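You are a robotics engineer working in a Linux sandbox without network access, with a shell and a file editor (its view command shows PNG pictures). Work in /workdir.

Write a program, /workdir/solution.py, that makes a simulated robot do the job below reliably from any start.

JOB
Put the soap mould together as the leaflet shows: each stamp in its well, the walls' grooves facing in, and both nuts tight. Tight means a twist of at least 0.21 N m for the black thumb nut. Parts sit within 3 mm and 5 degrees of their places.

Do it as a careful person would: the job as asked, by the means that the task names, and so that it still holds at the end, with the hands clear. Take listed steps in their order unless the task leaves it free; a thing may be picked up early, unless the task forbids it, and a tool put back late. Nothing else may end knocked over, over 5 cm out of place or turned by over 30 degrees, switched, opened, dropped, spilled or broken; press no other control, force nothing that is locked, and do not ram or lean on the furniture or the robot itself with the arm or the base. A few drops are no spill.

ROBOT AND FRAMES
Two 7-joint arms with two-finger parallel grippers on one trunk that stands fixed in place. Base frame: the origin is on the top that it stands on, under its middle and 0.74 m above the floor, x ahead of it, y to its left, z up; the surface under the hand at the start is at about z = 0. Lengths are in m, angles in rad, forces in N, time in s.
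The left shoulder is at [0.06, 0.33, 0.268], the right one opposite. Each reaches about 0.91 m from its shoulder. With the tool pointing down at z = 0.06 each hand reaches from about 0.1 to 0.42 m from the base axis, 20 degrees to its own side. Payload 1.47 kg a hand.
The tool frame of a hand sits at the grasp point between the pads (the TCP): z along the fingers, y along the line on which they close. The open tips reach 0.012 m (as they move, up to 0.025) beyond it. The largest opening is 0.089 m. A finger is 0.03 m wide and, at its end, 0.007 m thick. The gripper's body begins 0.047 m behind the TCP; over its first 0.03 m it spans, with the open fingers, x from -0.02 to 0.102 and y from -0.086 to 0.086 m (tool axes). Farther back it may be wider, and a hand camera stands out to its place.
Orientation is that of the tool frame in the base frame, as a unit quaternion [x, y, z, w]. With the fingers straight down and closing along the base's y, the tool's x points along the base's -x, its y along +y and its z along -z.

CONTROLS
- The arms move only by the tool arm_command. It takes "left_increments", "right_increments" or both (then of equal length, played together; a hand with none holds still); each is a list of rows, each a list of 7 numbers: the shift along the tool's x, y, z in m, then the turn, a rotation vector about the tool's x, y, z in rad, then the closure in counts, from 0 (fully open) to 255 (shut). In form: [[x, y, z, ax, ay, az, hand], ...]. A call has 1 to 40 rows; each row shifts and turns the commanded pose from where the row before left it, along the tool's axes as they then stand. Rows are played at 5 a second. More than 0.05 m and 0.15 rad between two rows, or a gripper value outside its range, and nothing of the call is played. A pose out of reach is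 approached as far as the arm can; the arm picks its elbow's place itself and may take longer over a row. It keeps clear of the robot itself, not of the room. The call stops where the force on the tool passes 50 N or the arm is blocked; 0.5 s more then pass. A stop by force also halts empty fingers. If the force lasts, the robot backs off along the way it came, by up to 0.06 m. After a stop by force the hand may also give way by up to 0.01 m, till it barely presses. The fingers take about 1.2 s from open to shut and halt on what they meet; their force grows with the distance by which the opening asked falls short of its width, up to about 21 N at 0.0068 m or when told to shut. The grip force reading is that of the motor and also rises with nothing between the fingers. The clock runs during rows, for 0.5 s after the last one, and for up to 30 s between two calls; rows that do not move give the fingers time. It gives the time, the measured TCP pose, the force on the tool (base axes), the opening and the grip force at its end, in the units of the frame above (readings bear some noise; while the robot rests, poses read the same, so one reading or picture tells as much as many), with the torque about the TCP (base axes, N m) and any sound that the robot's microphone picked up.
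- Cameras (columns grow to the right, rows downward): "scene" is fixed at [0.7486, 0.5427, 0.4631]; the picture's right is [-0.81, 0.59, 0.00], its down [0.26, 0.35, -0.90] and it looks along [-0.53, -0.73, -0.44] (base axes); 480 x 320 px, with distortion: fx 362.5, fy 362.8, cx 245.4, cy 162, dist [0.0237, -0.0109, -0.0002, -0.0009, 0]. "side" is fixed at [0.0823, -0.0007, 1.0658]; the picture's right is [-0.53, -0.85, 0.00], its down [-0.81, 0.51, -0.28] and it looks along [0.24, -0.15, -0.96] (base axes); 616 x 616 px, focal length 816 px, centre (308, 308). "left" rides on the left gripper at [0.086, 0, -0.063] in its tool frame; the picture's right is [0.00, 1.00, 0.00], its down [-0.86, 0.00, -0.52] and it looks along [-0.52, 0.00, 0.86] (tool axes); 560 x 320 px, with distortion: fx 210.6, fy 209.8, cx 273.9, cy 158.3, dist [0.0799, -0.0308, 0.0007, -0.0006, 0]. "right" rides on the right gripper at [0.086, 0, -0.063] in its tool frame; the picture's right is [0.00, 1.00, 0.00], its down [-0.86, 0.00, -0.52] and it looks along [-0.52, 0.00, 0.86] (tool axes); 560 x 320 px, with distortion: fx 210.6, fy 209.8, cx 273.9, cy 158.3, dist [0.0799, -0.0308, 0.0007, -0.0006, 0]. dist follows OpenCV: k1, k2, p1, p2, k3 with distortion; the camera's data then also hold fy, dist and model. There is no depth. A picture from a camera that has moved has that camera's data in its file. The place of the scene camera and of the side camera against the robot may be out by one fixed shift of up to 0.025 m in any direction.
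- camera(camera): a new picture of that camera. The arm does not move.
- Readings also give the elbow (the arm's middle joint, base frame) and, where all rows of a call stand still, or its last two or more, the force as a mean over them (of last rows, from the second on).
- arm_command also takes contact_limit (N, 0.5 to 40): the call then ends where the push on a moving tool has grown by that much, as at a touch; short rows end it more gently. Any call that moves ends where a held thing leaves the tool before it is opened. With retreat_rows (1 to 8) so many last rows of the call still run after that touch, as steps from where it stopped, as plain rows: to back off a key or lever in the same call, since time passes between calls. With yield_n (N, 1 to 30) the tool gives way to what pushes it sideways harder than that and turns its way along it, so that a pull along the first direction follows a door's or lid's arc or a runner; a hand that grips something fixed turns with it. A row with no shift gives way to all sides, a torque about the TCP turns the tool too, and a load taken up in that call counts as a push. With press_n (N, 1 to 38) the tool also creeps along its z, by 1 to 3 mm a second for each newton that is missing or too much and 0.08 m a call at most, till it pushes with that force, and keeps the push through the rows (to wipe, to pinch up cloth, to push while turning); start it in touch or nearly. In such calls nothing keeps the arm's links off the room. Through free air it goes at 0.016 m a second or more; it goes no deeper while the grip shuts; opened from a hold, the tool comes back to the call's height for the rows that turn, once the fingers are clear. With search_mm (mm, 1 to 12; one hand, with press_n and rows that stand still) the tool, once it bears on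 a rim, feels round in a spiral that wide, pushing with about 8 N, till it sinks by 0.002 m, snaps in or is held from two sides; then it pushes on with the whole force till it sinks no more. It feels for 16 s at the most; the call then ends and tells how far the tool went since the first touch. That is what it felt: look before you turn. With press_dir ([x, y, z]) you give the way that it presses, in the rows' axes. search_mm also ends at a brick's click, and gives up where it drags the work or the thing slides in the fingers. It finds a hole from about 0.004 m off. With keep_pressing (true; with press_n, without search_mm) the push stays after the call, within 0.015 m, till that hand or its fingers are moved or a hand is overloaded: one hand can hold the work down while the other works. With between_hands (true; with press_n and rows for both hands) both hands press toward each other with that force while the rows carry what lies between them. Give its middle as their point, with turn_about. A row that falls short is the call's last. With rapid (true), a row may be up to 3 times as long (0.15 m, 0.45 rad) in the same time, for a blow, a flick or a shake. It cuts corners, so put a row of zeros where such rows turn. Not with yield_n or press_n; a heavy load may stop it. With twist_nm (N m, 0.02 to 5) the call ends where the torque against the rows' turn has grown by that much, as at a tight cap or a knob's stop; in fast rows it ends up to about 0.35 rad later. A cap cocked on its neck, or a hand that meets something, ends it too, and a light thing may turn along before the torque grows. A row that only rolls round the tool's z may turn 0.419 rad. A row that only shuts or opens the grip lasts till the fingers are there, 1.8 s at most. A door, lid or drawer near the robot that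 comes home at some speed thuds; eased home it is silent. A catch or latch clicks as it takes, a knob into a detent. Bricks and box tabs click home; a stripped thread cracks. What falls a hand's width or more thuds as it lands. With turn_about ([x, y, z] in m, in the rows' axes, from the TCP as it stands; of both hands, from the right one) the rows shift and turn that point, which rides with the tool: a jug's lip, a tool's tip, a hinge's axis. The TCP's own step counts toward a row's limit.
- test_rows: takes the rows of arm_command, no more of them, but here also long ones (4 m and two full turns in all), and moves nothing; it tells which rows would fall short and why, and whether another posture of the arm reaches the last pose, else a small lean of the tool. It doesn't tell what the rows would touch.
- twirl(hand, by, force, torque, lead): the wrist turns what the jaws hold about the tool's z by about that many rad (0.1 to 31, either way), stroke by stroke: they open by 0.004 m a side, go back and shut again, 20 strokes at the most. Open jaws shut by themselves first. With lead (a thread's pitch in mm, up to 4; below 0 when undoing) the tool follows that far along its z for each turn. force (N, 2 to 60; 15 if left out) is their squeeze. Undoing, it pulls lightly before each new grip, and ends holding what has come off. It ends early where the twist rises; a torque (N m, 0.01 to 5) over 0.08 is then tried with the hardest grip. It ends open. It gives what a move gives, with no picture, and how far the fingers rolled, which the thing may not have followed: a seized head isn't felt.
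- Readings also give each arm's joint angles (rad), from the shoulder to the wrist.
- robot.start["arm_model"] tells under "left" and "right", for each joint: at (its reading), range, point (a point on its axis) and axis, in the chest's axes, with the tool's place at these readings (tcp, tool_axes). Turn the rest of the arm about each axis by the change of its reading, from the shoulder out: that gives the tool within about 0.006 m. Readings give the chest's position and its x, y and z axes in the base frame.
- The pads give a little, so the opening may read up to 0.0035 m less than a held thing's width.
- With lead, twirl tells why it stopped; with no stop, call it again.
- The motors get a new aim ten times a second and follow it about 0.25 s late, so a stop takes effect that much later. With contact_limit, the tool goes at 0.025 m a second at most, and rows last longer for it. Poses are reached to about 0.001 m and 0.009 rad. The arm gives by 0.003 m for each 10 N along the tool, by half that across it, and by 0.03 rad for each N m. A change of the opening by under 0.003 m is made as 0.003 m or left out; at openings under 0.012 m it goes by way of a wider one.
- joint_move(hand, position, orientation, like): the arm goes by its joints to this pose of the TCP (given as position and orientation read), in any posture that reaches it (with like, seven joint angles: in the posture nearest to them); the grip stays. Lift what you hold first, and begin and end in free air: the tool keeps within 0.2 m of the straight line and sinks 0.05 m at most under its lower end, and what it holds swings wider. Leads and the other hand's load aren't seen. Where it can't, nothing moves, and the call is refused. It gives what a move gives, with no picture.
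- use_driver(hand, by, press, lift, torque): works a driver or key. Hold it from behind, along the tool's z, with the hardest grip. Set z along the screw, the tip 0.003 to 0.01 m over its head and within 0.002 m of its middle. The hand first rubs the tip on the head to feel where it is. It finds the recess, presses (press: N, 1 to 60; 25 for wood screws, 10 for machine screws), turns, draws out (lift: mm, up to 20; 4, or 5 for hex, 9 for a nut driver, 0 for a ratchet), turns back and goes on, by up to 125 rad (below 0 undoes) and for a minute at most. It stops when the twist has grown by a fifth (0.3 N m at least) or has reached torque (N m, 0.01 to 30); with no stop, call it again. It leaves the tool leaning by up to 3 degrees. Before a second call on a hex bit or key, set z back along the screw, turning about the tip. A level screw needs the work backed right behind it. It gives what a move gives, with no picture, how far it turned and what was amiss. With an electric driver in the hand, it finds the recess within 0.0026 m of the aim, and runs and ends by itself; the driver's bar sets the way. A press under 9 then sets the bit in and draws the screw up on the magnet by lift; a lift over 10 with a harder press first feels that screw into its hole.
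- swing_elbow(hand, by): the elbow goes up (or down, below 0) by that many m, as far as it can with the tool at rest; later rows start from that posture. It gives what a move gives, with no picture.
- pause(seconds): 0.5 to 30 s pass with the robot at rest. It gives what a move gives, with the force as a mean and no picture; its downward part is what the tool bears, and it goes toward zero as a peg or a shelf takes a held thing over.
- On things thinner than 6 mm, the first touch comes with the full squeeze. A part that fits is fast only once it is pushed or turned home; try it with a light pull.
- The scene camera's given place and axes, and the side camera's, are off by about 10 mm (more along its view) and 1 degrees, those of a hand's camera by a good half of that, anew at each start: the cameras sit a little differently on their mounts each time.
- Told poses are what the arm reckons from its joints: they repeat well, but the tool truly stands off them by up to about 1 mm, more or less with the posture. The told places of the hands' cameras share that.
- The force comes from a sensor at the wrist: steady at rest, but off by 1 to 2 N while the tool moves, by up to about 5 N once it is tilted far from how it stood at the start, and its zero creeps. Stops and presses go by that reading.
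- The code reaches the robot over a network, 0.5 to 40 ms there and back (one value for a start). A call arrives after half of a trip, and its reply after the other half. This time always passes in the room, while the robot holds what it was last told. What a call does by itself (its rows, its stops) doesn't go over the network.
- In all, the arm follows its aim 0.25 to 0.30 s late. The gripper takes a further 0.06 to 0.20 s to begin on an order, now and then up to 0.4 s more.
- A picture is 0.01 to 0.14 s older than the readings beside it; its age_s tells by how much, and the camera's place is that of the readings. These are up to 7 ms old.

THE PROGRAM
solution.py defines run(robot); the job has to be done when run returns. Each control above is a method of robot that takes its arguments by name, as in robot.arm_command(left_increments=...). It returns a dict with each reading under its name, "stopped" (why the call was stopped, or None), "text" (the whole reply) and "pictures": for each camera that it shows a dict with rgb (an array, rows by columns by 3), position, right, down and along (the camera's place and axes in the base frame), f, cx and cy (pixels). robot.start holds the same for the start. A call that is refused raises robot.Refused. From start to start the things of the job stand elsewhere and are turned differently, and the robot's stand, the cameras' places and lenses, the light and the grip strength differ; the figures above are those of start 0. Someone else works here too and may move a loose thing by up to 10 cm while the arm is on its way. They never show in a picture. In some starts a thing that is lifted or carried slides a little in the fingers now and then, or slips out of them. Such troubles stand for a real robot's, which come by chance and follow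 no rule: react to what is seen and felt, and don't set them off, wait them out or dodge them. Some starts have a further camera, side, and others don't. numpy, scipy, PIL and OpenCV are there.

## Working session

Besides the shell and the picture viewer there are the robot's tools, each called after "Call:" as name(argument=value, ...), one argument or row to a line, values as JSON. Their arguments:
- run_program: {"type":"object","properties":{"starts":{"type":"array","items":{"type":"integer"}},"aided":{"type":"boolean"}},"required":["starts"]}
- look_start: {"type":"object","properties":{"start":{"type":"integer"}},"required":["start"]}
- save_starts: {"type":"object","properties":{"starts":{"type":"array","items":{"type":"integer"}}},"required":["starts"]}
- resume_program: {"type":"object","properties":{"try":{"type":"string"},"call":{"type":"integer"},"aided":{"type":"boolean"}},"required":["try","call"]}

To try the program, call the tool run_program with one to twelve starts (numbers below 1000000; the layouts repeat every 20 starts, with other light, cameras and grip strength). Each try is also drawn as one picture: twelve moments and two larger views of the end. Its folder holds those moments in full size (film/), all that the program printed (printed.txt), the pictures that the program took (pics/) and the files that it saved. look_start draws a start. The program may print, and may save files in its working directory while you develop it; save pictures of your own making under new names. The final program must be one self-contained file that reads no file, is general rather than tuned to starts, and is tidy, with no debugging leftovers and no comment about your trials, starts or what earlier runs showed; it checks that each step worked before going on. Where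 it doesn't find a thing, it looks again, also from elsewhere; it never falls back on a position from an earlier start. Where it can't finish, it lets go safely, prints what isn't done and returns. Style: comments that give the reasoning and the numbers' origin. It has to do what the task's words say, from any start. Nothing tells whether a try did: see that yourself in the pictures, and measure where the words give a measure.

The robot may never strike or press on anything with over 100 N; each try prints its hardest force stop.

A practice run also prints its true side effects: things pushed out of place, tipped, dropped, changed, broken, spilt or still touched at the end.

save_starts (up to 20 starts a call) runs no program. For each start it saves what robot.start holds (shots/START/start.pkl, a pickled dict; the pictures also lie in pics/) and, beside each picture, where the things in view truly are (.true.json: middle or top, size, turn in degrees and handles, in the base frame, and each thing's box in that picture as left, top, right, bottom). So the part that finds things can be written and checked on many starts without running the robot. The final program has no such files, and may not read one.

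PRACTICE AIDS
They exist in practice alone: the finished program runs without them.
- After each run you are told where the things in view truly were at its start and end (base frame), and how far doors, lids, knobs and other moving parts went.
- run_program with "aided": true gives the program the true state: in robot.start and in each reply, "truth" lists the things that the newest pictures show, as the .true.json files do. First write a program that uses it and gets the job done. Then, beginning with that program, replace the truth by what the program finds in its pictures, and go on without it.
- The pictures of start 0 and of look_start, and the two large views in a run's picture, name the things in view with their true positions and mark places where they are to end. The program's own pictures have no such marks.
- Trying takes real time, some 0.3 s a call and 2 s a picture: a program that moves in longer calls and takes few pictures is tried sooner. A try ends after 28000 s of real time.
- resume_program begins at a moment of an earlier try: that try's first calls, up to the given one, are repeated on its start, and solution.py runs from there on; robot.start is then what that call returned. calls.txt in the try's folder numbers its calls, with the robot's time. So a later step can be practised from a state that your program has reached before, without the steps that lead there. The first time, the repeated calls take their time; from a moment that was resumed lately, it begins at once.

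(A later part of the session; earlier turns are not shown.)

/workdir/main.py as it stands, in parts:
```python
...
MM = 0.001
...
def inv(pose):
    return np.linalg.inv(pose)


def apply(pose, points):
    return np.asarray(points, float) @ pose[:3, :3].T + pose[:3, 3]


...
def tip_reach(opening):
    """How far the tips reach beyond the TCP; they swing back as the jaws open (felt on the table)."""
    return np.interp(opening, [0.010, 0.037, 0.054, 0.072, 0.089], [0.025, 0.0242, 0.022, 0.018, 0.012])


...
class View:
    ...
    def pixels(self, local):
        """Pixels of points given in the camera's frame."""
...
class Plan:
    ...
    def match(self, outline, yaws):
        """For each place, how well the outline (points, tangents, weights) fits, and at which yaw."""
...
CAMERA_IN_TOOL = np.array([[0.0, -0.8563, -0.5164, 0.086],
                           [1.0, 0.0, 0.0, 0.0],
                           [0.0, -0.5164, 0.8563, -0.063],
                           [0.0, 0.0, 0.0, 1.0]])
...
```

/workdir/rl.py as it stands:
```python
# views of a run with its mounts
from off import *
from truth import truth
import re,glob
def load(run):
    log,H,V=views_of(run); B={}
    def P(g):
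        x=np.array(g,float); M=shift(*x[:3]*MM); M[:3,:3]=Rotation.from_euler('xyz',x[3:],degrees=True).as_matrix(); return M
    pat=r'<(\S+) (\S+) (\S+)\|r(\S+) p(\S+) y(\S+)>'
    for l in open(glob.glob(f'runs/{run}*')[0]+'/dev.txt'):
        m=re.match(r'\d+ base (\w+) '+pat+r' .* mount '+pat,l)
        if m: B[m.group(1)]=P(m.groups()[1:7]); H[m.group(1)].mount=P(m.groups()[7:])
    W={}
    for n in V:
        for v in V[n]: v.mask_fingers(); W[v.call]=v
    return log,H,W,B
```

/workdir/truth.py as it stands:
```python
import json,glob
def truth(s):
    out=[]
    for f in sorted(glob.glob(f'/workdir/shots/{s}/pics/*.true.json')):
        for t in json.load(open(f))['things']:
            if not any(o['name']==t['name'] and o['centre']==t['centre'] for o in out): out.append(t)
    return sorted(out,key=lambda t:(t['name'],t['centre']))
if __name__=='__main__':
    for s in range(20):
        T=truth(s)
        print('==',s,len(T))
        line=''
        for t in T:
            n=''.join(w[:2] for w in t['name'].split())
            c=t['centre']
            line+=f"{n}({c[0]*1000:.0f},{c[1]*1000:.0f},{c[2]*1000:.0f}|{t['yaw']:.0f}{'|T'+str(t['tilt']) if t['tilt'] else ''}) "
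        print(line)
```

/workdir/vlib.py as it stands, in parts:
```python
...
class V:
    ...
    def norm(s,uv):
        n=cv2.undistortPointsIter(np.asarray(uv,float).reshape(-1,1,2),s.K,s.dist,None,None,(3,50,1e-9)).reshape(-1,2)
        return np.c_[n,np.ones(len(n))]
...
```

View /workdir/v/a.png

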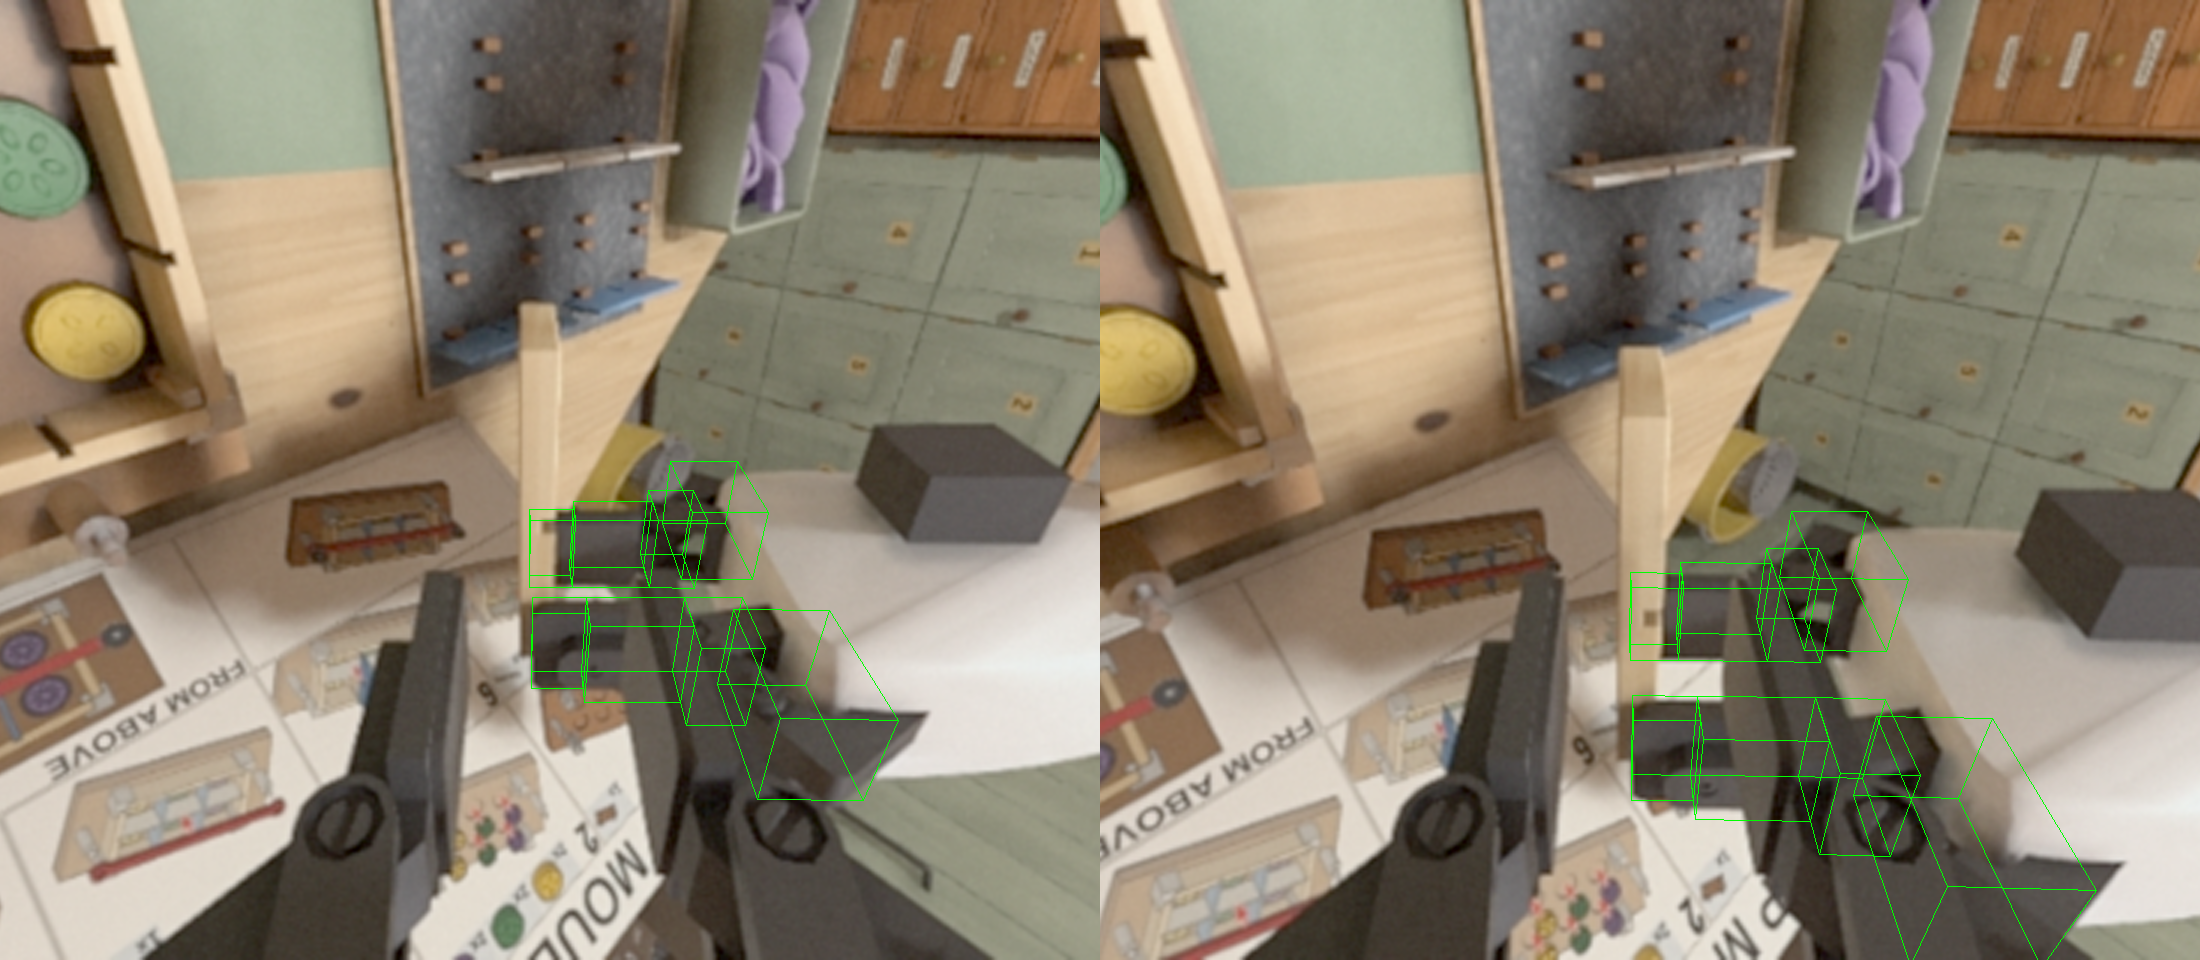

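```bash
cd /workdir && export OMP_NUM_THREADS=1 OPENBLAS_NUM_THREADS=1 && python - <<'E'
from rl import *
from scipy.optimize import least_squares
log,H,W,B=load('020_start116')
v=W[467]; print(v.opening, tip_reach(v.opening))
C=inv(CAMERA_IN_TOOL@v.hand.mount)
for name,px in (('tip outer',(428,572)),('tip inner',(460,572)),('ledge outer',(382,645)),('ledge inner',(407,645)),('rib outer low',(352,775)),('joint',(347,822)),('joint outer',(300,822))):
    u=(np.array(px)+[300,0]+0.5)/3-0.5
    out=[]
    for x in (15,11,8,6):
        r=least_squares(lambda p: v.pixels(apply(C,np.array([x,p[0],p[1]])*MM))-u,[-15,10]).x
        out.append('x%d: y %.1f (thick %.1f) back %.1f'%(x,r[0],-r[0]-v.opening*500,tip_reach(v.opening)*1000-r[1]))
    print(name,*out,sep=' | ')
E
sed -n '/check clamp bar/,$p' runs/020_start107/dev.txt | cut -c1-190 | grep -v "last look" | head -70
```

```text
0.0304 0.024395555555555556
tip outer | x15: y -21.7 (thick 6.5) back 1.9 | x11: y -22.5 (thick 7.3) back -2.9 | x8: y -23.2 (thick 8.0) back -6.6 | x6: y -23.6 (thick 8.4) back -9.0
tip inner | x15: y -16.0 (thick 0.8) back 1.9 | x11: y -16.5 (thick 1.3) back -2.9 | x8: y -16.9 (thick 1.7) back -6.6 | x6: y -17.2 (thick 2.0) back -9.0
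ledge outer | x15: y -26.5 (thick 11.3) back 19.4 | x11: y -27.7 (thick 12.5) back 15.5 | x8: y -28.5 (thick 13.3) back 12.6 | x6: y -29.1 (thick 13.9) back 10.7
ledge inner | x15: y -22.7 (thick 7.5) back 19.5 | x11: y -23.6 (thick 8.4) back 15.6 | x8: y -24.3 (thick 9.1) back 12.6 | x6: y -24.8 (thick 9.6) back 10.7
rib outer low | x15: y -26.1 (thick 10.9) back 41.0 | x11: y -27.2 (thick 12.0) back 38.2 | x8: y -28.0 (thick 12.8) back 36.2 | x6: y -28.6 (thick 13.4) back 34.8
joint | x15: y -25.3 (thick 10.1) back 46.8 | x11: y -26.3 (thick 11.1) back 44.4 | x8: y -27.1 (thick 11.9) back 42.6 | x6: y -27.7 (thick 12.5) back 41.4
joint outer | x15: y -30.7 (thick 15.5) back 46.7 | x11: y -32.0 (thick 16.8) back 44.3 | x8: y -33.0 (thick 17.8) back 42.5 | x6: y -33.7 (thick 18.5) back 41.3
845   check clamp bar <-1.2 0.6 -0.3|r2.5 p-0.3 y0.0> 0.79 479.76
853   refresh thumb nut <199.1 423.2 13.6|r107.0 p-0.9 y93.5> 0.32 75.40
853 found thumb nut 1 <208.8 334.4 18.3|r59.7 p-0.2 y-0.3> 0.41
859   refresh thumb nut <210.9 334.2 20.5|r56.8 p1.4 y2.2> 0.0681 111.80
859 found thumb nut 1 <187.8 469.9 17.1|r54.8 p-0.2 y-90.4> 0.63
865   refresh thumb nut <187.1 471.2 17.3|r54.2 p-0.3 y-90.5> 0.21 83.25
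865 found thumb nut 1 <221.4 365.5 20.3|r-1.7 p-5.9 y0.1> 0.46
872   measure thumb nut <209.7 -356.4 16.0|r-1.0 p-1.9 y0.0> 0.72 -> <209.7 -356.3 16.5|r-0.0 p-0.0 y0.0> 0.70
872 direct thumb nut right <0.9 0.0 21.8|r180.0 p24.0 y-0.0> 0.0480 4.95 [-0.20 -0.32 0.00 2.98 0.03 0.90 0.03] 2.44
878   measure thumb nut <209.7 -356.3 16.3|r-0.2 p-1.2 y0.0> 0.70 -> <209.7 -356.3 16.5|r-0.0 p-0.0 y0.0> 0.68
880   measure thumb nut <209.9 -356.4 16.7|r-0.5 p-1.0 y0.0> 0.67 -> <209.7 -356.3 16.5|r-0.0 p-0.0 y0.0> 0.66
883   shut 0.0297 [-0.06 -0.25 0.45] [0.0 -10.0 0.0]m
888   in hand [0.69 -0.33 0.01] [0.48 0.60 0.00] [0.69 -0.33 0.01]
888   base <-0.3 0.9 0.0|r-0.0 p-0.0 y-0.0> 0.81 81.00 0.81
890   in hand [0.63 -0.35 0.01] [0.61 -0.38 0.01] [0.63 -0.35 0.01]
891   feed [-0.6 -0.1 -0.7]m [0.02 0.25 0.26] [-0.02 0.08 -0.03] True
945   twirl 37.48 [-0.3 0.4 -7.2]m [0.44 0.52 -0.40] [0.21 0.48 1.17 2.10 -0.56 0.92 -2.36] the twist at the wrist rose to the torque asked for
956   check thumb nut <0.0 -0.2 0.1|r-1.9 p-0.3 y0.0> 0.58 220.55
962   refresh thumb nut <220.9 364.2 16.5|r-0.9 p-7.1 y0.1> 0.34 127.00
962 found thumb nut 1 <204.0 408.7 16.3|r55.9 p-1.4 y-92.0> 0.52
968   refresh thumb nut <204.5 407.0 14.9|r56.7 p-0.4 y-90.4> 0.39 74.32
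968 found thumb nut 1 <204.3 388.4 15.3|r50.4 p-7.4 y-55.2> 0.52
974   refresh thumb nut <203.9 388.7 15.2|r49.9 p-7.1 y-54.9> 0.35 95.88
974 found thumb nut 1 <208.3 394.3 19.0|r27.4 p3.2 y-178.5> 0.41
974   measure thumb nut <208.1 394.4 18.8|r27.3 p3.0 y-178.5> 0.41 -> <207.2 395.0 19.5|r55.0 p2.7 y-131.0> 0.42
1018 found thumb nut 1 <253.4 -264.2 11.7|r74.6 p0.2 y3.2> 0.51
1019 no view the right hand may not go to [ 0.26 -0.27  0.14]: it found no way there; nothing moved
1025   refresh thumb nut <252.1 -263.7 11.3|r73.8 p-0.3 y1.6> 0.39 80.66
1025 found thumb nut 1 <258.3 -263.8 24.0|r94.9 p0.3 y-12.5> 0.54
1025   measure thumb nut <257.9 -264.3 22.6|r93.8 p0.1 y-10.5> 0.54 -> <253.5 -264.4 13.5|r88.4 p-0.0 y-7.1> 0.62
1025 direct thumb nut right <16.5 0.0 13.8|r180.0 p50.0 y-0.0> 0.0480 5.55 [-0.29 -0.29 0.00 3.10 1.05 0.79 -2.66] 7.43
1032   measure thumb nut <253.8 -264.5 12.8|r87.5 p-0.0 y-7.9> 0.64 -> <253.8 -264.5 12.8|r87.5 p-0.0 y-7.9> 0.64
1033 MISHAP the way to the thumb nut is blocked 
1037 no view the right hand may not go to [ 0.26 -0.27  0.14]: it found no way there; nothing moved
1043   measure thumb nut <253.3 -264.4 13.4|r88.6 p0.1 y-6.6> 0.65 -> <253.3 -264.4 13.4|r88.6 p0.1 y-6.6> 0.65
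1043 direct thumb nut right <14.8 0.0 22.9|r180.0 p50.0 y-0.0> 0.0480 5.29 [-0.34 -0.26 0.00 3.08 1.01 0.80 -2.70] 7.25
1050   measure thumb nut <253.2 -264.4 13.2|r88.6 p-0.0 y-6.6> 0.68 -> <253.2 -264.4 13.2|r88.6 p-0.0 y-6.6> 0.68
1052   measure thumb nut <253.3 -264.4 12.9|r88.3 p-0.0 y-6.9> 0.67 -> <253.3 -264.4 12.9|r88.3 p-0.0 y-6.9> 0.67
1054   stopped short 0.0070 stopped in row 9 (right hand): the force on the tool changed by as much as was asked; the commanded pose now lies on the row's line, as far along as the tool got
1056   shut 0.0000 [-1.14 -2.13 6.30] [0.24 0.00 0.05]
1058 MISHAP the fingers did not get the thumb nut 
1062 no view the right hand may not go to [ 0.26 -0.27  0.14]: it found no way there; nothing moved
1068   refresh thumb nut <256.4 -263.4 12.8|r88.2 p0.1 y-2.9> 0.48 79.81
1068   measure thumb nut <258.6 -263.5 11.2|r86.8 p0.1 y-4.3> 0.48 -> <261.6 -264.0 10.1|r85.5 p-0.3 y-7.7> 0.52
1068 direct thumb nut right <16.5 0.0 13.8|r180.0 p50.0 y-0.0> 0.0480 4.90 [-0.20 -0.29 0.00 3.09 1.08 0.71 -2.61] 7.43
1074   measure thumb nut <261.6 -264.1 10.0|r85.8 p0.1 y-6.6> 0.58 -> <261.6 -264.1 10.0|r85.8 p0.1 y-6.6> 0.58
1076   measure thumb nut <261.8 -264.0 10.4|r85.4 p-0.1 y-7.4> 0.56 -> <261.8 -264.0 10.4|r85.4 p-0.1 y-7.4> 0.56
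1079   shut 0.0290 [-0.62 -0.31 3.22] [-0.06 0.04 0.03]
1084   in hand [0.36 -0.20 0.01] [0.79 3.74 0.00] [0.36 -0.20 0.01]
1084   SLID <-0.0 -0.0 -3.7|r0.0 p-0.0 y0.0>
1084   base <-0.2 -0.3 0.0|r0.0 p0.0 y-0.1> 0.59 173.36 0.59
1086   in hand [0.45 -0.23 0.01] [0.37 8.93 -0.00] [0.45 -0.23 0.01]
1087   feed [0.0 -0.0 -2.7]m [-0.41 -0.38 1.03] [-0.09 0.00 -0.01] True
1095   twirl 0.0000 [-0.5 0.1 0.1]m [-0.05 0.11 -0.14] [0.53 0.11 0.03 2.23 -0.01 0.80 -0.75] the jaws are shut, and hold nothing
1106   check thumb nut <-0.2 -1.1 -0.5|r1.8 p-1.1 y0.0> 0.0362 221.29
1106 MISHAP the nut is not tight 
1112   refresh thumb nut <453.6 -85.9 90.5|r3.2 p-5.8 y-168.4> 0.0000 131.24
1112 found thumb nut 1 <477.1 -63.7 13.6|r-13.2 p-2.7 y0.4> 0.53
1118   refresh thumb nut <477.7 -62.9 11.6|r-16.6 p2.4 y-0.9> 0.48 130.94
1118   measure thumb nut <477.5 -63.0 11.6|r-18.5 p4.4 y-1.5> 0.48 -> <477.5 -63.6 13.0|r66.9 p-0.6 y89.2> 0.55
1118 direct thumb nut right <14.8 0.0 22.9|r180.0 p50.0 y-0.0> 0.0370 10.74 [0.49 0.57 0.00 1.80 0.17 1.03 -2.73] 7.25
1124   measure thumb nut <477.8 -64.0 13.9|r67.4 p1.1 y91.6> 0.54 -> <477.8 -64.0 13.9|r67.4 p1.1 y91.6> 0.54
1126   measure thumb nut <477.8 -64.1 13.9|r67.5 p0.3 y92.7> 0.54 -> <477.8 -64.1 13.9|r67.5 p0.3 y92.7> 0.54
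1128   stopped short 0.0131 stopped in row 6 (right hand): the force on the tool changed by as much as was asked; the commanded pose now lies on the row's line, as far along as the tool got
1129 MISHAP the fingers did not get down beside the thumb nut 
1138   refresh thumb nut <477.8 -64.2 13.4|r66.0 p-0.8 y91.0> 0.53 120.85
1138   measure thumb nut <477.5 -64.3 12.8|r65.2 p-1.5 y89.4> 0.55 -> <477.5 -64.3 12.8|r65.2 p-1.5 y89.4> 0.55
1138 direct thumb nut left <14.8 0.0 22.9|r180.0 p50.0 y-0.0> 0.0370 15.92 [0.68 0.78 0.00 1.45 0.18 1.13 -2.58] 7.55
1144   measure thumb nut <478.6 -62.6 13.5|r65.1 p1.5 y91.9> 0.43 -> <478.6 -62.6 13.5|r65.1 p1.5 y91.9> 0.43
1146   measure thumb nut <479.7 -62.1 12.6|r66.7 p2.9 y99.0> 0.51 -> <479.7 -62.1 12.6|r66.7 p2.9 y99.0> 0.51
```

```bash
cd /workdir && cat > st.py <<'E'
# insertion statistics of a batch: python st.py 020
import re,glob,sys,collections
rows=collections.defaultdict(list)
for d in sorted(glob.glob(f'runs/{sys.argv[1]}_*')):
    seq=[]
    for l in open(d+'/dev.txt'):
        m=re.match(r'\d+   (feed|rubbed \S+) \[(\S+) (\S+) (\S+)\]',l)
        if m: seq.append(m.group(4) if m.group(1)=='feed' else '~')
        if ' SLID' in l: seq.append('S'+re.search(r'<\S+ \S+ (\S+)\|r\S+ p(\S+)',l).expand(r'(\1,\2)'))
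        if 'MISHAP' in l and seq: seq=[]
        m=re.match(r'(\d+)   check ([a-z ]+) <(\S+) (\S+) (\S+)\|r(\S+) p(\S+) y(\S+)> (\S+)',l)
        if m:
            k=m.group(2).split()[-1] if 'stamp' in m.group(2) else m.group(2)
            rows[k].append((d[-3:],m.group(1),''.join(x if x=='~' else ' '+x for x in seq),[float(x) for x in m.groups()[2:]])); seq=[]
import numpy as np
for k,r in rows.items():
    a=np.array([x[3] for x in r]); a[:,3:6]=(a[:,3:6]+90)%180-90
    print(k,len(r),'max |off|',abs(a[:,:6]).max(0),'q min %.2f'%a[:,6].min())
    print('    ',' |'.join(f'{x[0]}:{x[2]}' for x in r if k!='stamp' or '~' in x[2] or 'S' in x[2]))
    for x,b in zip(r,a):
        if np.linalg.norm(b[:3])>2 or np.hypot(*b[3:5])>3.5 or b[6]<0.45: print('     !',x[0],x[1],x[3])
E
python st.py 020
```

```text
stamp 67 max |off| [1.2 1.  1.4 2.9 3.8 0. ] q min 0.60
     104: 2.7~ 0.2 |104: 2.8~ 0.8 |107: 3.1~ 0.7 |108: S(-4.6,0.0) -0.3 |110: S(-4.1,0.0) 0.1 |116: 2.9~ -0.0
     ! 102 285 [0.7, -0.1, -0.4, -0.5, -3.8, 0.0, 0.71]
long wall 21 max |off| [1.5 0.7 3.1 2.4 1.2 0.3] q min 0.45
     102: 35.4~ 16.8~ -0.1 |102: S(-3.8,0.0) 36.0~ 28.1~ 24.4~ 10.5~ 8.2~ 5.3 |104: 35.9~ -0.1 |104: 34.9~ -0.1 |105: 35.1~ -0.5 |105: 35.6~ 33.1~ 22.0~ 16.2~ 8.6~ -0.1 |106: 36.3~ 8.2~ 0.2 |106: 35.5~ 33.5~ 6.4 |107: 8.8~ -0.2 |107: 35.6~ -0.2 |108: S(-9.1,0.0) 26.6~ 8.3~ 7.4 |110: 34.9~ 19.1~ -0.5 |110: S(12.7,0.0) 34.7~ 13.9~ 8.5~ -0.0 |111: 11.1~ -0.1 |111: 36.1~~ 11.6~ 0.3 |114: 36.3~ 4.1 |114: 35.6~ 0.0 |116: 36.2~~ 19.3~ -0.2 |116: 35.6~ -0.1 |118: -0.1 |118: 12.8~ 0.1
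     ! 108 458 [-1.5, 0.3, 3.1, 2.4, 1.2, -0.1, 0.45]
short wall 20 max |off| [1.1 0.6 0.9 1.  1.2 0.6] q min 0.75
     102: -0.1 |102: 5.9 |104: -0.3 |104: 35.3~ 0.1 |105: 0.0 |105: 35.8~ 0.2 |106: 36.1~ -0.2 |106: 36.2~ -0.0 |107: -0.0 |107: 34.6~ 10.8~ -1.1 |110: 36.9~ 32.4~ 21.7~ 20.8~ 0.2 |110: 35.5~ -0.3 |111: 36.2~ 0.1 |111: 0.0 |114: 0.4 |114: 35.9~ 0.4 |116: -0.1 |116: -1.0 |118: 35.7~ 0.1 |118: 0.2
long divider 10 max |off| [1.5 0.5 0.9 0.9 0.4 0.3] q min 0.16
     104: -0.3 |105: -0.4 |106: 0.0 |107: 0.3 |107: |111: 0.0 |114: 0.5 |114: |116: -0.3 |118: 0.2
     ! 114 563 [0.9, -0.0, 0.2, -0.1, 0.3, -0.2, 0.16]
     ! 116 530 [0.2, -0.1, 0.5, 0.3, -0.4, -0.0, 0.34]
cross divider 16 max |off| [1.6 1.  1.  0.7 0.7 0.4] q min 0.76
     104: 38.0~ -0.0 |104: -0.0 |105: 0.1 |105: -0.1 |106: 38.1~ 0.1 |106: 0.1 |107: -0.0 |107: -0.2 |111: 37.9~ 19.7~~~ -0.1 |111: -0.1 |114: 38.3~ 0.2 |114: 0.3 |116: -0.1 |116: 0.1 |118: -0.1 |118: 0.1
clamp bar 8 max |off| [1.2 0.6 0.5 3.6 0.3 0.2] q min 0.62
     104: 19.6~ 8.7~ 1.2 |105: 18.0~ 8.0~ 5.2 |106: 7.3 |107: 7.7 |111: -0.1 |114: 18.9~ 0.5 |116: -0.2 |118: 19.2~ 16.1~ 7.1
     ! 104 602 [-0.2, -0.0, 0.5, -3.6, 0.1, -0.2, 0.67]
thumb nut 14 max |off| [0.7 1.1 1.1 3.3 2.5 0. ] q min 0.04
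     104: -0.6 |105: S(-2.3,0.0) -2.7 |106: -0.5 |106: -0.8 |107: -0.7 |107: S(-3.7,-0.0) -2.7 |111: -0.5 |111: -0.4 |114: -0.5 |114: -0.6 |116: 0.5 |116: -0.8 |118: -0.7 |118: -0.4
     ! 107 1106 [-0.2, -1.1, -0.5, 1.8, -1.1, 0.0, 0.0362]
     ! 114 786 [0.3, 0.0, 0.3, -3.3, -1.2, 0.0, 0.54]
```

```bash
cd /workdir && ls && wc -l src/* && cat src/10_head* src/15_shapes* src/16_parts*
```

```text
__pycache__
a.txt
an.py
b.txt
ba0.py
ba1.py
build.sh
cal0_left.npy
col.pkl
col.py
col2.py
dev.py
ds.py
ed.py
exp1.py
final.py
geo.py
geo0.pkl
he.py
lg.py
lib0.py
main.py
mock.py
mont.py
mount0.pkl
off.py
orth0.py
orth1.py
pics
prof.py
replay.txt
rl.py
runs
sh.py
shots
solution.py
src
src_019
src_020
st.py
start0
survey_exp.py
t1.py
t10.py
t11.py
t12.py
t13.py
t2.py
t3.py
t4.py
t5.py
t6.py
t7.py
t8.py
t9.py
tri.py
truth.py
v
vlib.py
   73 src/10_head.py
  166 src/15_shapes.py
  114 src/16_parts.py
  205 src/20_view.py
  198 src/30_find.py
  294 src/50_hand.py
  162 src/55_grips.py
  604 src/60_job.py
 1816 total
"""Puts the soap mould together in the leaflet's order."""
import itertools
from functools import cache

import cv2
import numpy as np
from scipy import fft
from scipy.spatial.transform import Rotation
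import sys; sys.path.insert(0, '/workdir'); from dev import dev, recorder  # dev

MM = 0.001
DEG = np.pi / 180
EX, EY, EZ = np.eye(3)


# --------------------------------------------------------------------------------------
# Poses are 4 x 4 matrices; lengths are in m.
# --------------------------------------------------------------------------------------

def shift(x=0.0, y=0.0, z=0.0):
    pose = np.eye(4)
    pose[:3, 3] = x, y, z
    return pose


def turn(axis, angle=1.0):
    pose = np.eye(4)
    pose[:3, :3] = cv2.Rodrigues(np.asarray(axis, float) * angle)[0]
    return pose


def step(six):
    """The pose that a shift and a rotation vector describe, as in a row of arm_command."""
    return shift(*six[:3]) @ turn(six[3:6])


def six_of(pose):
    return np.r_[pose[:3, 3], Rotation.from_matrix(pose[:3, :3]).as_rotvec()]


def inv(pose):
    return np.linalg.inv(pose)


def apply(pose, points):
    return np.asarray(points, float) @ pose[:3, :3].T + pose[:3, 3]


def unit(vectors):
    return vectors / np.maximum(np.linalg.norm(vectors, axis=-1, keepdims=True), 1e-12)


def yaw_of(pose):
    return np.arctan2(pose[1, 0], pose[0, 0])


def wrap(angle):
    return (angle + np.pi) % (2 * np.pi) - np.pi


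def distance(first, second, lever=0.05):
    """How far two poses are apart, with their turn counted at the end of a lever."""
    return np.linalg.norm(six_of(inv(first) @ second) * np.repeat([1, lever], 3))


def turned_about(pose, point, yaw):
    return shift(*point) @ turn(EZ, yaw) @ shift(*-point) @ pose


def pointing_down(position, yaw):
    """A tool pose with the fingers down and the camera's side (the tool's x) towards yaw."""
    return shift(*position) @ turn(EZ, yaw) @ turn(EX, np.pi)


# --------------------------------------------------------------------------------------
# Shapes
# --------------------------------------------------------------------------------------

class Box:
    def __init__(self, pose, half):
        self.pose, self.half = pose, np.asarray(half, float)

    @staticmethod
    def between(x, y, z):
        """A box from its ranges in mm."""
        ends = np.array([x, y, z], float) * MM
        return Box(shift(*ends.mean(1)), abs(ends[:, 1] - ends[:, 0]) / 2)

    def moved(self, pose):
        return Box(pose @ self.pose, self.half)

    def grown(self, margin):
        return Box(self.pose, self.half + margin)

    def corners(self):
        return apply(self.pose, (np.array(list(np.ndindex(2, 2, 2))) * 2 - 1) * self.half)

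    def hides(self, points, eye):
        to_box = inv(self.pose)
        start = apply(to_box, points)
        ray = apply(to_box, eye) - start + 1e-9
        first, second = (-self.half - start) / ray, (self.half - start) / ray
        enter, leave = np.minimum(first, second).max(1), np.maximum(first, second).min(1)
        return (leave > np.maximum(enter, 0)) & (enter < 1)


def clearance(boxes, others):
    """The least gap between two sets of boxes along their separating axes; below 0 they overlap."""
    if not len(boxes) or not len(others):
        return np.inf
    poses, halves = (np.array([getattr(box, name) for box in (*boxes, *others)]) for name in ("pose", "half"))
    first, second = np.indices((len(boxes), len(others))).reshape(2, -1) + [[0], [len(boxes)]]
    apart = poses[second, :3, 3] - poses[first, :3, 3]
    radii = np.linalg.norm(halves, axis=1)
    rough = np.linalg.norm(apart, axis=1) - radii[first] - radii[second]
    near = rough < 0.03
    if not near.any():
        return rough.min()
    first, second, apart = first[near], second[near], apart[near]
    a, b = poses[first, :3, :3].swapaxes(1, 2), poses[second, :3, :3].swapaxes(1, 2)
    axes = unit(np.concatenate([a, b, np.cross(a[:, :, None], b[:, None] + 1e-6).reshape(-1, 9, 3) + 1e-9], 1))
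    extent = sum((abs(axes @ own.swapaxes(1, 2)) * halves[index, None]).sum(2) for own, index in ((a, first), (b, second)))
    return (abs(np.einsum("nij,nj->ni", axes, apart)) - extent).max(1).min()


class Shape:
    """Edges to look for in pictures, and boxes that stand for the solid."""

    def __init__(self, spacing):
        self.spacing, self.rows, self.boxes, self.screens = spacing * MM, np.zeros((0, 13)), [], []

    def add(self, points, tangents, first, second, weight):
        """Edge points (mm) with the normals of the two faces that meet there."""
        columns = np.broadcast_arrays(np.asarray(points) * MM, unit(np.asarray(tangents, float)), first, second)
        self.rows = np.r_[self.rows, np.c_[np.hstack(columns), np.full(len(points), weight)]]

    def line(self, a, b, first=EZ, second=EZ, weight=1.0):
        a, b = np.array(a, float), np.array(b, float)
        count = max(1, int(np.linalg.norm(b - a) * MM / self.spacing))
        self.add(a + (b - a) * ((np.arange(count) + 0.5) / count)[:, None], b - a, first, second, weight)

    def polygon(self, corners, z, weight=1.0):
        for a, b in zip(corners, corners[1:] + corners[:1]):
            self.line([*a, z], [*b, z], weight=weight)

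    def circle(self, centre, radius, face=EZ, outer=False, weight=1.0, arc=(0, 360)):
        count = int(radius * MM * (arc[1] - arc[0]) * DEG / self.spacing)
        angles = (arc[0] + (arc[1] - arc[0]) * (np.arange(count) + 0.5) / count) * DEG
        out = np.c_[np.cos(angles), np.sin(angles), np.zeros(count)]
        self.add(np.array(centre) + radius * out, np.cross(EZ, out), face, out if outer else face, weight)

    def visible_edges(self, eye):
        points, tangents, first, second, weights = np.split(self.rows, [3, 6, 9, 12], axis=1)
        sight = unit(eye - points)
        keep = np.maximum((sight * first).sum(1), (sight * second).sum(1)) > 0.05
        for box in self.screens:
            keep[keep] = ~box.hides(points[keep] + 1.5 * MM * sight[keep], eye)
        return points[keep], tangents[keep], weights[keep, 0]

    def outline(self, pose):
        """The edges that a pose puts into the x-y plane."""
        points, tangents = apply(pose, self.rows[:, :3]), self.rows[:, 3:6] @ pose[:3, :3].T
        keep = (abs(points[:, 2]) < 0.1 * MM) & (abs(tangents[:, 2]) < 0.1)
        return points[keep], tangents[keep], self.rows[keep, 12]


# All sizes are in mm, measured in close-up pictures. The base's frame lies in the middle of its
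# top face, with x along it.
BASE_TOP = 33 * MM
WELL_X, WELL_Y, WELL_DEPTH = 62, 27, 5
POST_TOP, STUD_X, COLLAR_TOP, STUD_TOP = 38, 132, 40.5, 60


def base_shape():
    shape = Shape(3)
    shape.polygon([(-148, -76), (148, -76), (148, 76), (-148, 76)], 0)
    for a in (-1, 1):
        for x in (-WELL_X, 0, WELL_X):
            # A well's rim blurs into the edge of its floor, so it counts for little.
            shape.circle([x, a * WELL_Y, 0], 19, weight=0.3)
        shape.circle([a * STUD_X, 0, COLLAR_TOP], 9, weight=1.5)
        shape.screens += [Box.between([a * 123, a * 141], [-9, 9], [0, COLLAR_TOP - 1]),
                          Box.between([a * 128, a * 136], [-4, 4], [0, STUD_TOP])]
        for b in (-1, 1):
            peg = [(83.1, 44.1), (90.1, 44.1), (90.1, 51.1), (83.1, 51.1)]
            angle = [(90.6, 51.6), (101.6, 51.6), (101.6, 41.2), (105.6, 41.2),
                     (105.6, 66.6), (80.2, 66.6), (80.2, 62.6), (90.6, 62.6)]
            for corners in (peg, angle):
                shape.polygon([(a * x, b * y) for x, y in corners], POST_TOP)
            shape.screens.append(Box.between([a * 79.5, a * 106], [b * 40.5, b * 67], [0, POST_TOP - 0.5]))
    shape.boxes = shape.screens + [Box.between([-148, 148], [-76, 76], [-BASE_TOP / MM, 0])]
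    return shape


def leaflet_shape():
    """An A3 sheet with x up its slope, and the stand behind it."""
    shape = Shape(6)
    shape.polygon([(-148, -209), (148, -209), (148, 209), (-148, 209)], 0)
    shape.boxes = [Box.between([-150, 150], [-212, 212], [-150, 0])]
    return shape


BASE, LEAFLET = base_shape(), leaflet_shape()
LEAFLET_SLOPE = turn(EY, -60 * DEG)


def tip_reach(opening):
    """How far the tips reach beyond the TCP; they swing back as the jaws open (felt on the table)."""
    return np.interp(opening, [0.010, 0.037, 0.054, 0.072, 0.089], [0.025, 0.0242, 0.022, 0.018, 0.012])


@cache
def finger_boxes(opening):
    half, tip = max(opening, 0) / 2 / MM, tip_reach(opening) / MM
    boxes = []
    for side in (-1, 1):
        boxes += [Box.between([-15.5, 15.5], [side * half, side * (half + 7)], [tip - 16, tip]),
                  Box.between([-15.5, 15.5], [side * half, side * (half + 12)], [tip - 45, tip - 16]),
                  Box.between([-15.5, 15.5], [side * half, side * (half + 20)], [tip - 62, tip - 45]),
                  Box.between([-15.5, 15.5], [side * (half + 5), side * (half + 42)], [tip - 85, tip - 58])]
    return boxes



CAMERA_BOX = Box.between([15, 103], [-15, 15], [-80, -47])
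BODY_BOXES = [Box.between([-38, 38], [-50, 50], [-150, -60]), Box.between([-45, 45], [-45, 45], [-290, -150])]


def gripper_boxes(opening):
    """The fingers, the camera on its arm, the gripper's body and the wrist, in the tool's frame."""
    return finger_boxes(opening) + [CAMERA_BOX] + BODY_BOXES


def moved(boxes, pose):
    return [box.moved(pose) for box in boxes]


def lowest(boxes):
    return min(box.pose[2, 3] - abs(box.pose[2, :3]) @ box.half for box in boxes)

CUT = 2.6       # half the width of a groove or slot


def plate_shape(length, thickness, grooves=(), slots=(), slot_side=1):
    """A wall or divider, 40 high, about its middle. Grooves are on +y; slots reach half way."""
    a, b, shape = length / 2, thickness / 2, Shape(1.5)
    for up in (-1, 1):
        z, face = 20 * up, up * EZ
        through = list(slots) if up == slot_side else []
        for side in (-1, 1):
            cuts = through + list(grooves if side > 0 else [])
            ends = [-a] + [x + s * CUT for x in cuts for s in (-1, 1)] + [a]
            for begin, end in zip(ends[::2], ends[1::2]):
                shape.line([begin, side * b, z], [end, side * b, z], face, side * EY, 0.4)
            shape.line([side * a, -b, z], [side * a, b, z], face, side * EX, 1.5)
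            shape.line([up * a, side * b, -20], [up * a, side * b, 20], up * EX, side * EY, 0.6)
            for x in grooves:
                shape.line([x + side * CUT, b - 4, z], [x + side * CUT, b, z], face, face, 1.5)
            for x in through:
                shape.line([x + side * CUT, -b, z], [x + side * CUT, b, z], face, face, 1.5)
            for x in slots:
                shape.line([x + up * CUT, side * b, 0], [x + up * CUT, side * b, 20 * slot_side],
                           side * EY, side * EY, 0.6)
        for x in grooves:
            shape.line([x - CUT, b - 4, z], [x + CUT, b - 4, z], face, face)
            shape.line([x + up * CUT, b, -20], [x + up * CUT, b, 20], EY, EY, 0.6)
    shape.boxes = [Box.between([-a, a], [-b, b], [-20, 20])]
    return shape


def disc_shape(radius, height, hole=0):
    shape = Shape(1.5)
    for up in (-1, 1):
        shape.circle([0, 0, up * height / 2], radius, up * EZ, outer=True)
        if hole:
            shape.circle([0, 0, up * height / 2], hole, up * EZ)
    # Three boxes turned against each other stand for the round.
    box = Box.between([-0.93 * radius, 0.93 * radius], [-radius / 2, radius / 2], [-height / 2, height / 2])
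    shape.boxes = [box.moved(turn(EZ, angle * DEG)) for angle in (0, 60, 120)]
    return shape


def bar_shape():
    shape = Shape(2)
    for up in (-1, 1):
        for side in (-1, 1):
            shape.line([-121, side * 7, 6 * up], [121, side * 7, 6 * up], up * EZ, side * EY, 0.5)
            shape.circle([side * STUD_X, 0, 6 * up], 13, up * EZ, outer=True,
                         arc=(-145, 145) if side > 0 else (35, 325))
            shape.circle([side * STUD_X, 0, 6 * up], 4.6, up * EZ, weight=1.5)
    shape.boxes = [Box.between([-121, 121], [-7, 7], [-6, 6]),
                   Box.between([-145, -119], [-12, 12], [-6, 6]), Box.between([119, 145], [-12, 12], [-6, 6])]
    return shape


class Kind:
    """A sort of part, with its frame in its middle.

    'colour' has the ranges of hue (degrees), saturation (%) and value that it shows in light and
    shade. A half turn about an axis in 'same' changes nothing, one about 'twin' only its grooves
    or slots. Its 'seats' are x, y, z and yaw on the base; it meets its guides 'entry' above them.
    """

    def __init__(self, name, size, shape, colour, seats, entry, same=(), twin=None):
        self.name, self.shape, self.colour, self.entry = name, shape, np.array(colour, float), entry * MM
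        self.size = self.length, self.width, self.height = np.array(size) * MM
        self.seats = [shift(x * MM, y * MM, z * MM) @ turn(EZ, yaw * DEG) for x, y, z, yaw in seats]
        self.round = self.length == self.width
        self.twins = [np.eye(4)] + ([] if twin is None else [turn(twin, np.pi)])
        self.alike = [np.eye(4)] + [turn(axis, np.pi) for axis in same]
        if self.round:
            self.alike = [flip @ turn(EZ, yaw * DEG) for flip in self.alike for yaw in range(0, 360, 15)]
        # Points just inside the solid, where its colour is to be seen.
        t = np.linspace(-1, 1, 12, endpoint=False)
        x, y = (0.3 * np.cos(np.pi * t), 0.3 * np.sin(np.pi * t)) if self.round else (0.4 * t, 0 * t)
        self.core = np.array([(a * self.length, b * self.width, side * (self.height / 2 - 1.5 * MM))
                              for a, b in zip(x, y) for side in (-1, 1)])

    def coloured(self, rgb):
        hue, saturation, value = np.moveaxis(cv2.cvtColor(np.float32(rgb), cv2.COLOR_RGB2HSV), -1, 0)
        low, high = self.colour.T
        return (((hue - low[0]) % 360 <= high[0] - low[0]) & (low[1] <= 100 * saturation)
                & (100 * saturation <= high[1]) & (low[2] <= value) & (value <= high[2]))

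    def below_middle(self, pose):
        """How far the part reaches under its middle."""
        up = abs(pose[2, :3])
        return (np.hypot(*up[:2]) * self.width + up[2] * self.height if self.round else up @ self.size) / 2


def stamp_kind(name, colour, x):
    seats = [(x, side * WELL_Y, 14.5 / 2 - WELL_DEPTH, 0) for side in (-1, 1)]
    return Kind(name + " stamp", (36, 36, 14.5), disc_shape(17.75, 14.5), colour, seats, WELL_DEPTH)


# The leaflet has the lavender stamps on the left, the pine in the middle and the honey on the right.
STAMPS = [stamp_kind("lavender", [(250, 345), (20, 70), (30, 255)], -WELL_X),
          stamp_kind("pine", [(70, 160), (26, 85), (20, 190)], 0),
          stamp_kind("honey", [(32, 56), (60, 100), (70, 255)], WELL_X)]
WOOD = [(20, 50), (18, 62), (90, 255)]
LONG_WALL = Kind("long wall", (180, 10, 40), plate_shape(180, 10, grooves=(-31, 31)), WOOD,
                 [(0, -57, 20, 0), (0, 57, 20, 180)], POST_TOP, same=[EY], twin=EZ)
SHORT_WALL = Kind("short wall", (102, 10, 40), plate_shape(102, 10, grooves=(0,)), WOOD,
                  [(96, 0, 20, 90), (-96, 0, 20, -90)], POST_TOP, same=[EY], twin=EZ)
LONG_DIVIDER = Kind("long divider", (189, 4, 40), plate_shape(189, 4, slots=(-31, 31)), [(0, 360), (0, 24), (90, 255)],
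                    [(0, 0, 20, 0)], 40, same=[EZ], twin=EX)
CROSS_DIVIDER = Kind("cross divider", (111, 4, 40), plate_shape(111, 4, slots=(0,), slot_side=-1),
                     [(195, 235), (22, 85), (40, 255)], [(31, 0, 20, 90), (-31, 0, 20, 90)], 40, same=[EZ], twin=EX)
BAR = Kind("clamp bar", (290, 14, 12), bar_shape(), [(-15, 11), (28, 100), (50, 255)],
           [(0, 0, 46, 0)], STUD_TOP - 40, same=[EX, EY, EZ])
NUT = Kind("thumb nut", (30, 30, 17), disc_shape(14.5, 17, 3.8), [(0, 360), (0, 42), (0, 125)],
           [(side * STUD_X, 0, 52 + 17 / 2, 0) for side in (-1, 1)], STUD_TOP - 52, same=[EX])
KINDS = STAMPS + [LONG_WALL, SHORT_WALL, LONG_DIVIDER, CROSS_DIVIDER, BAR, NUT]     # in the leaflet's order
```

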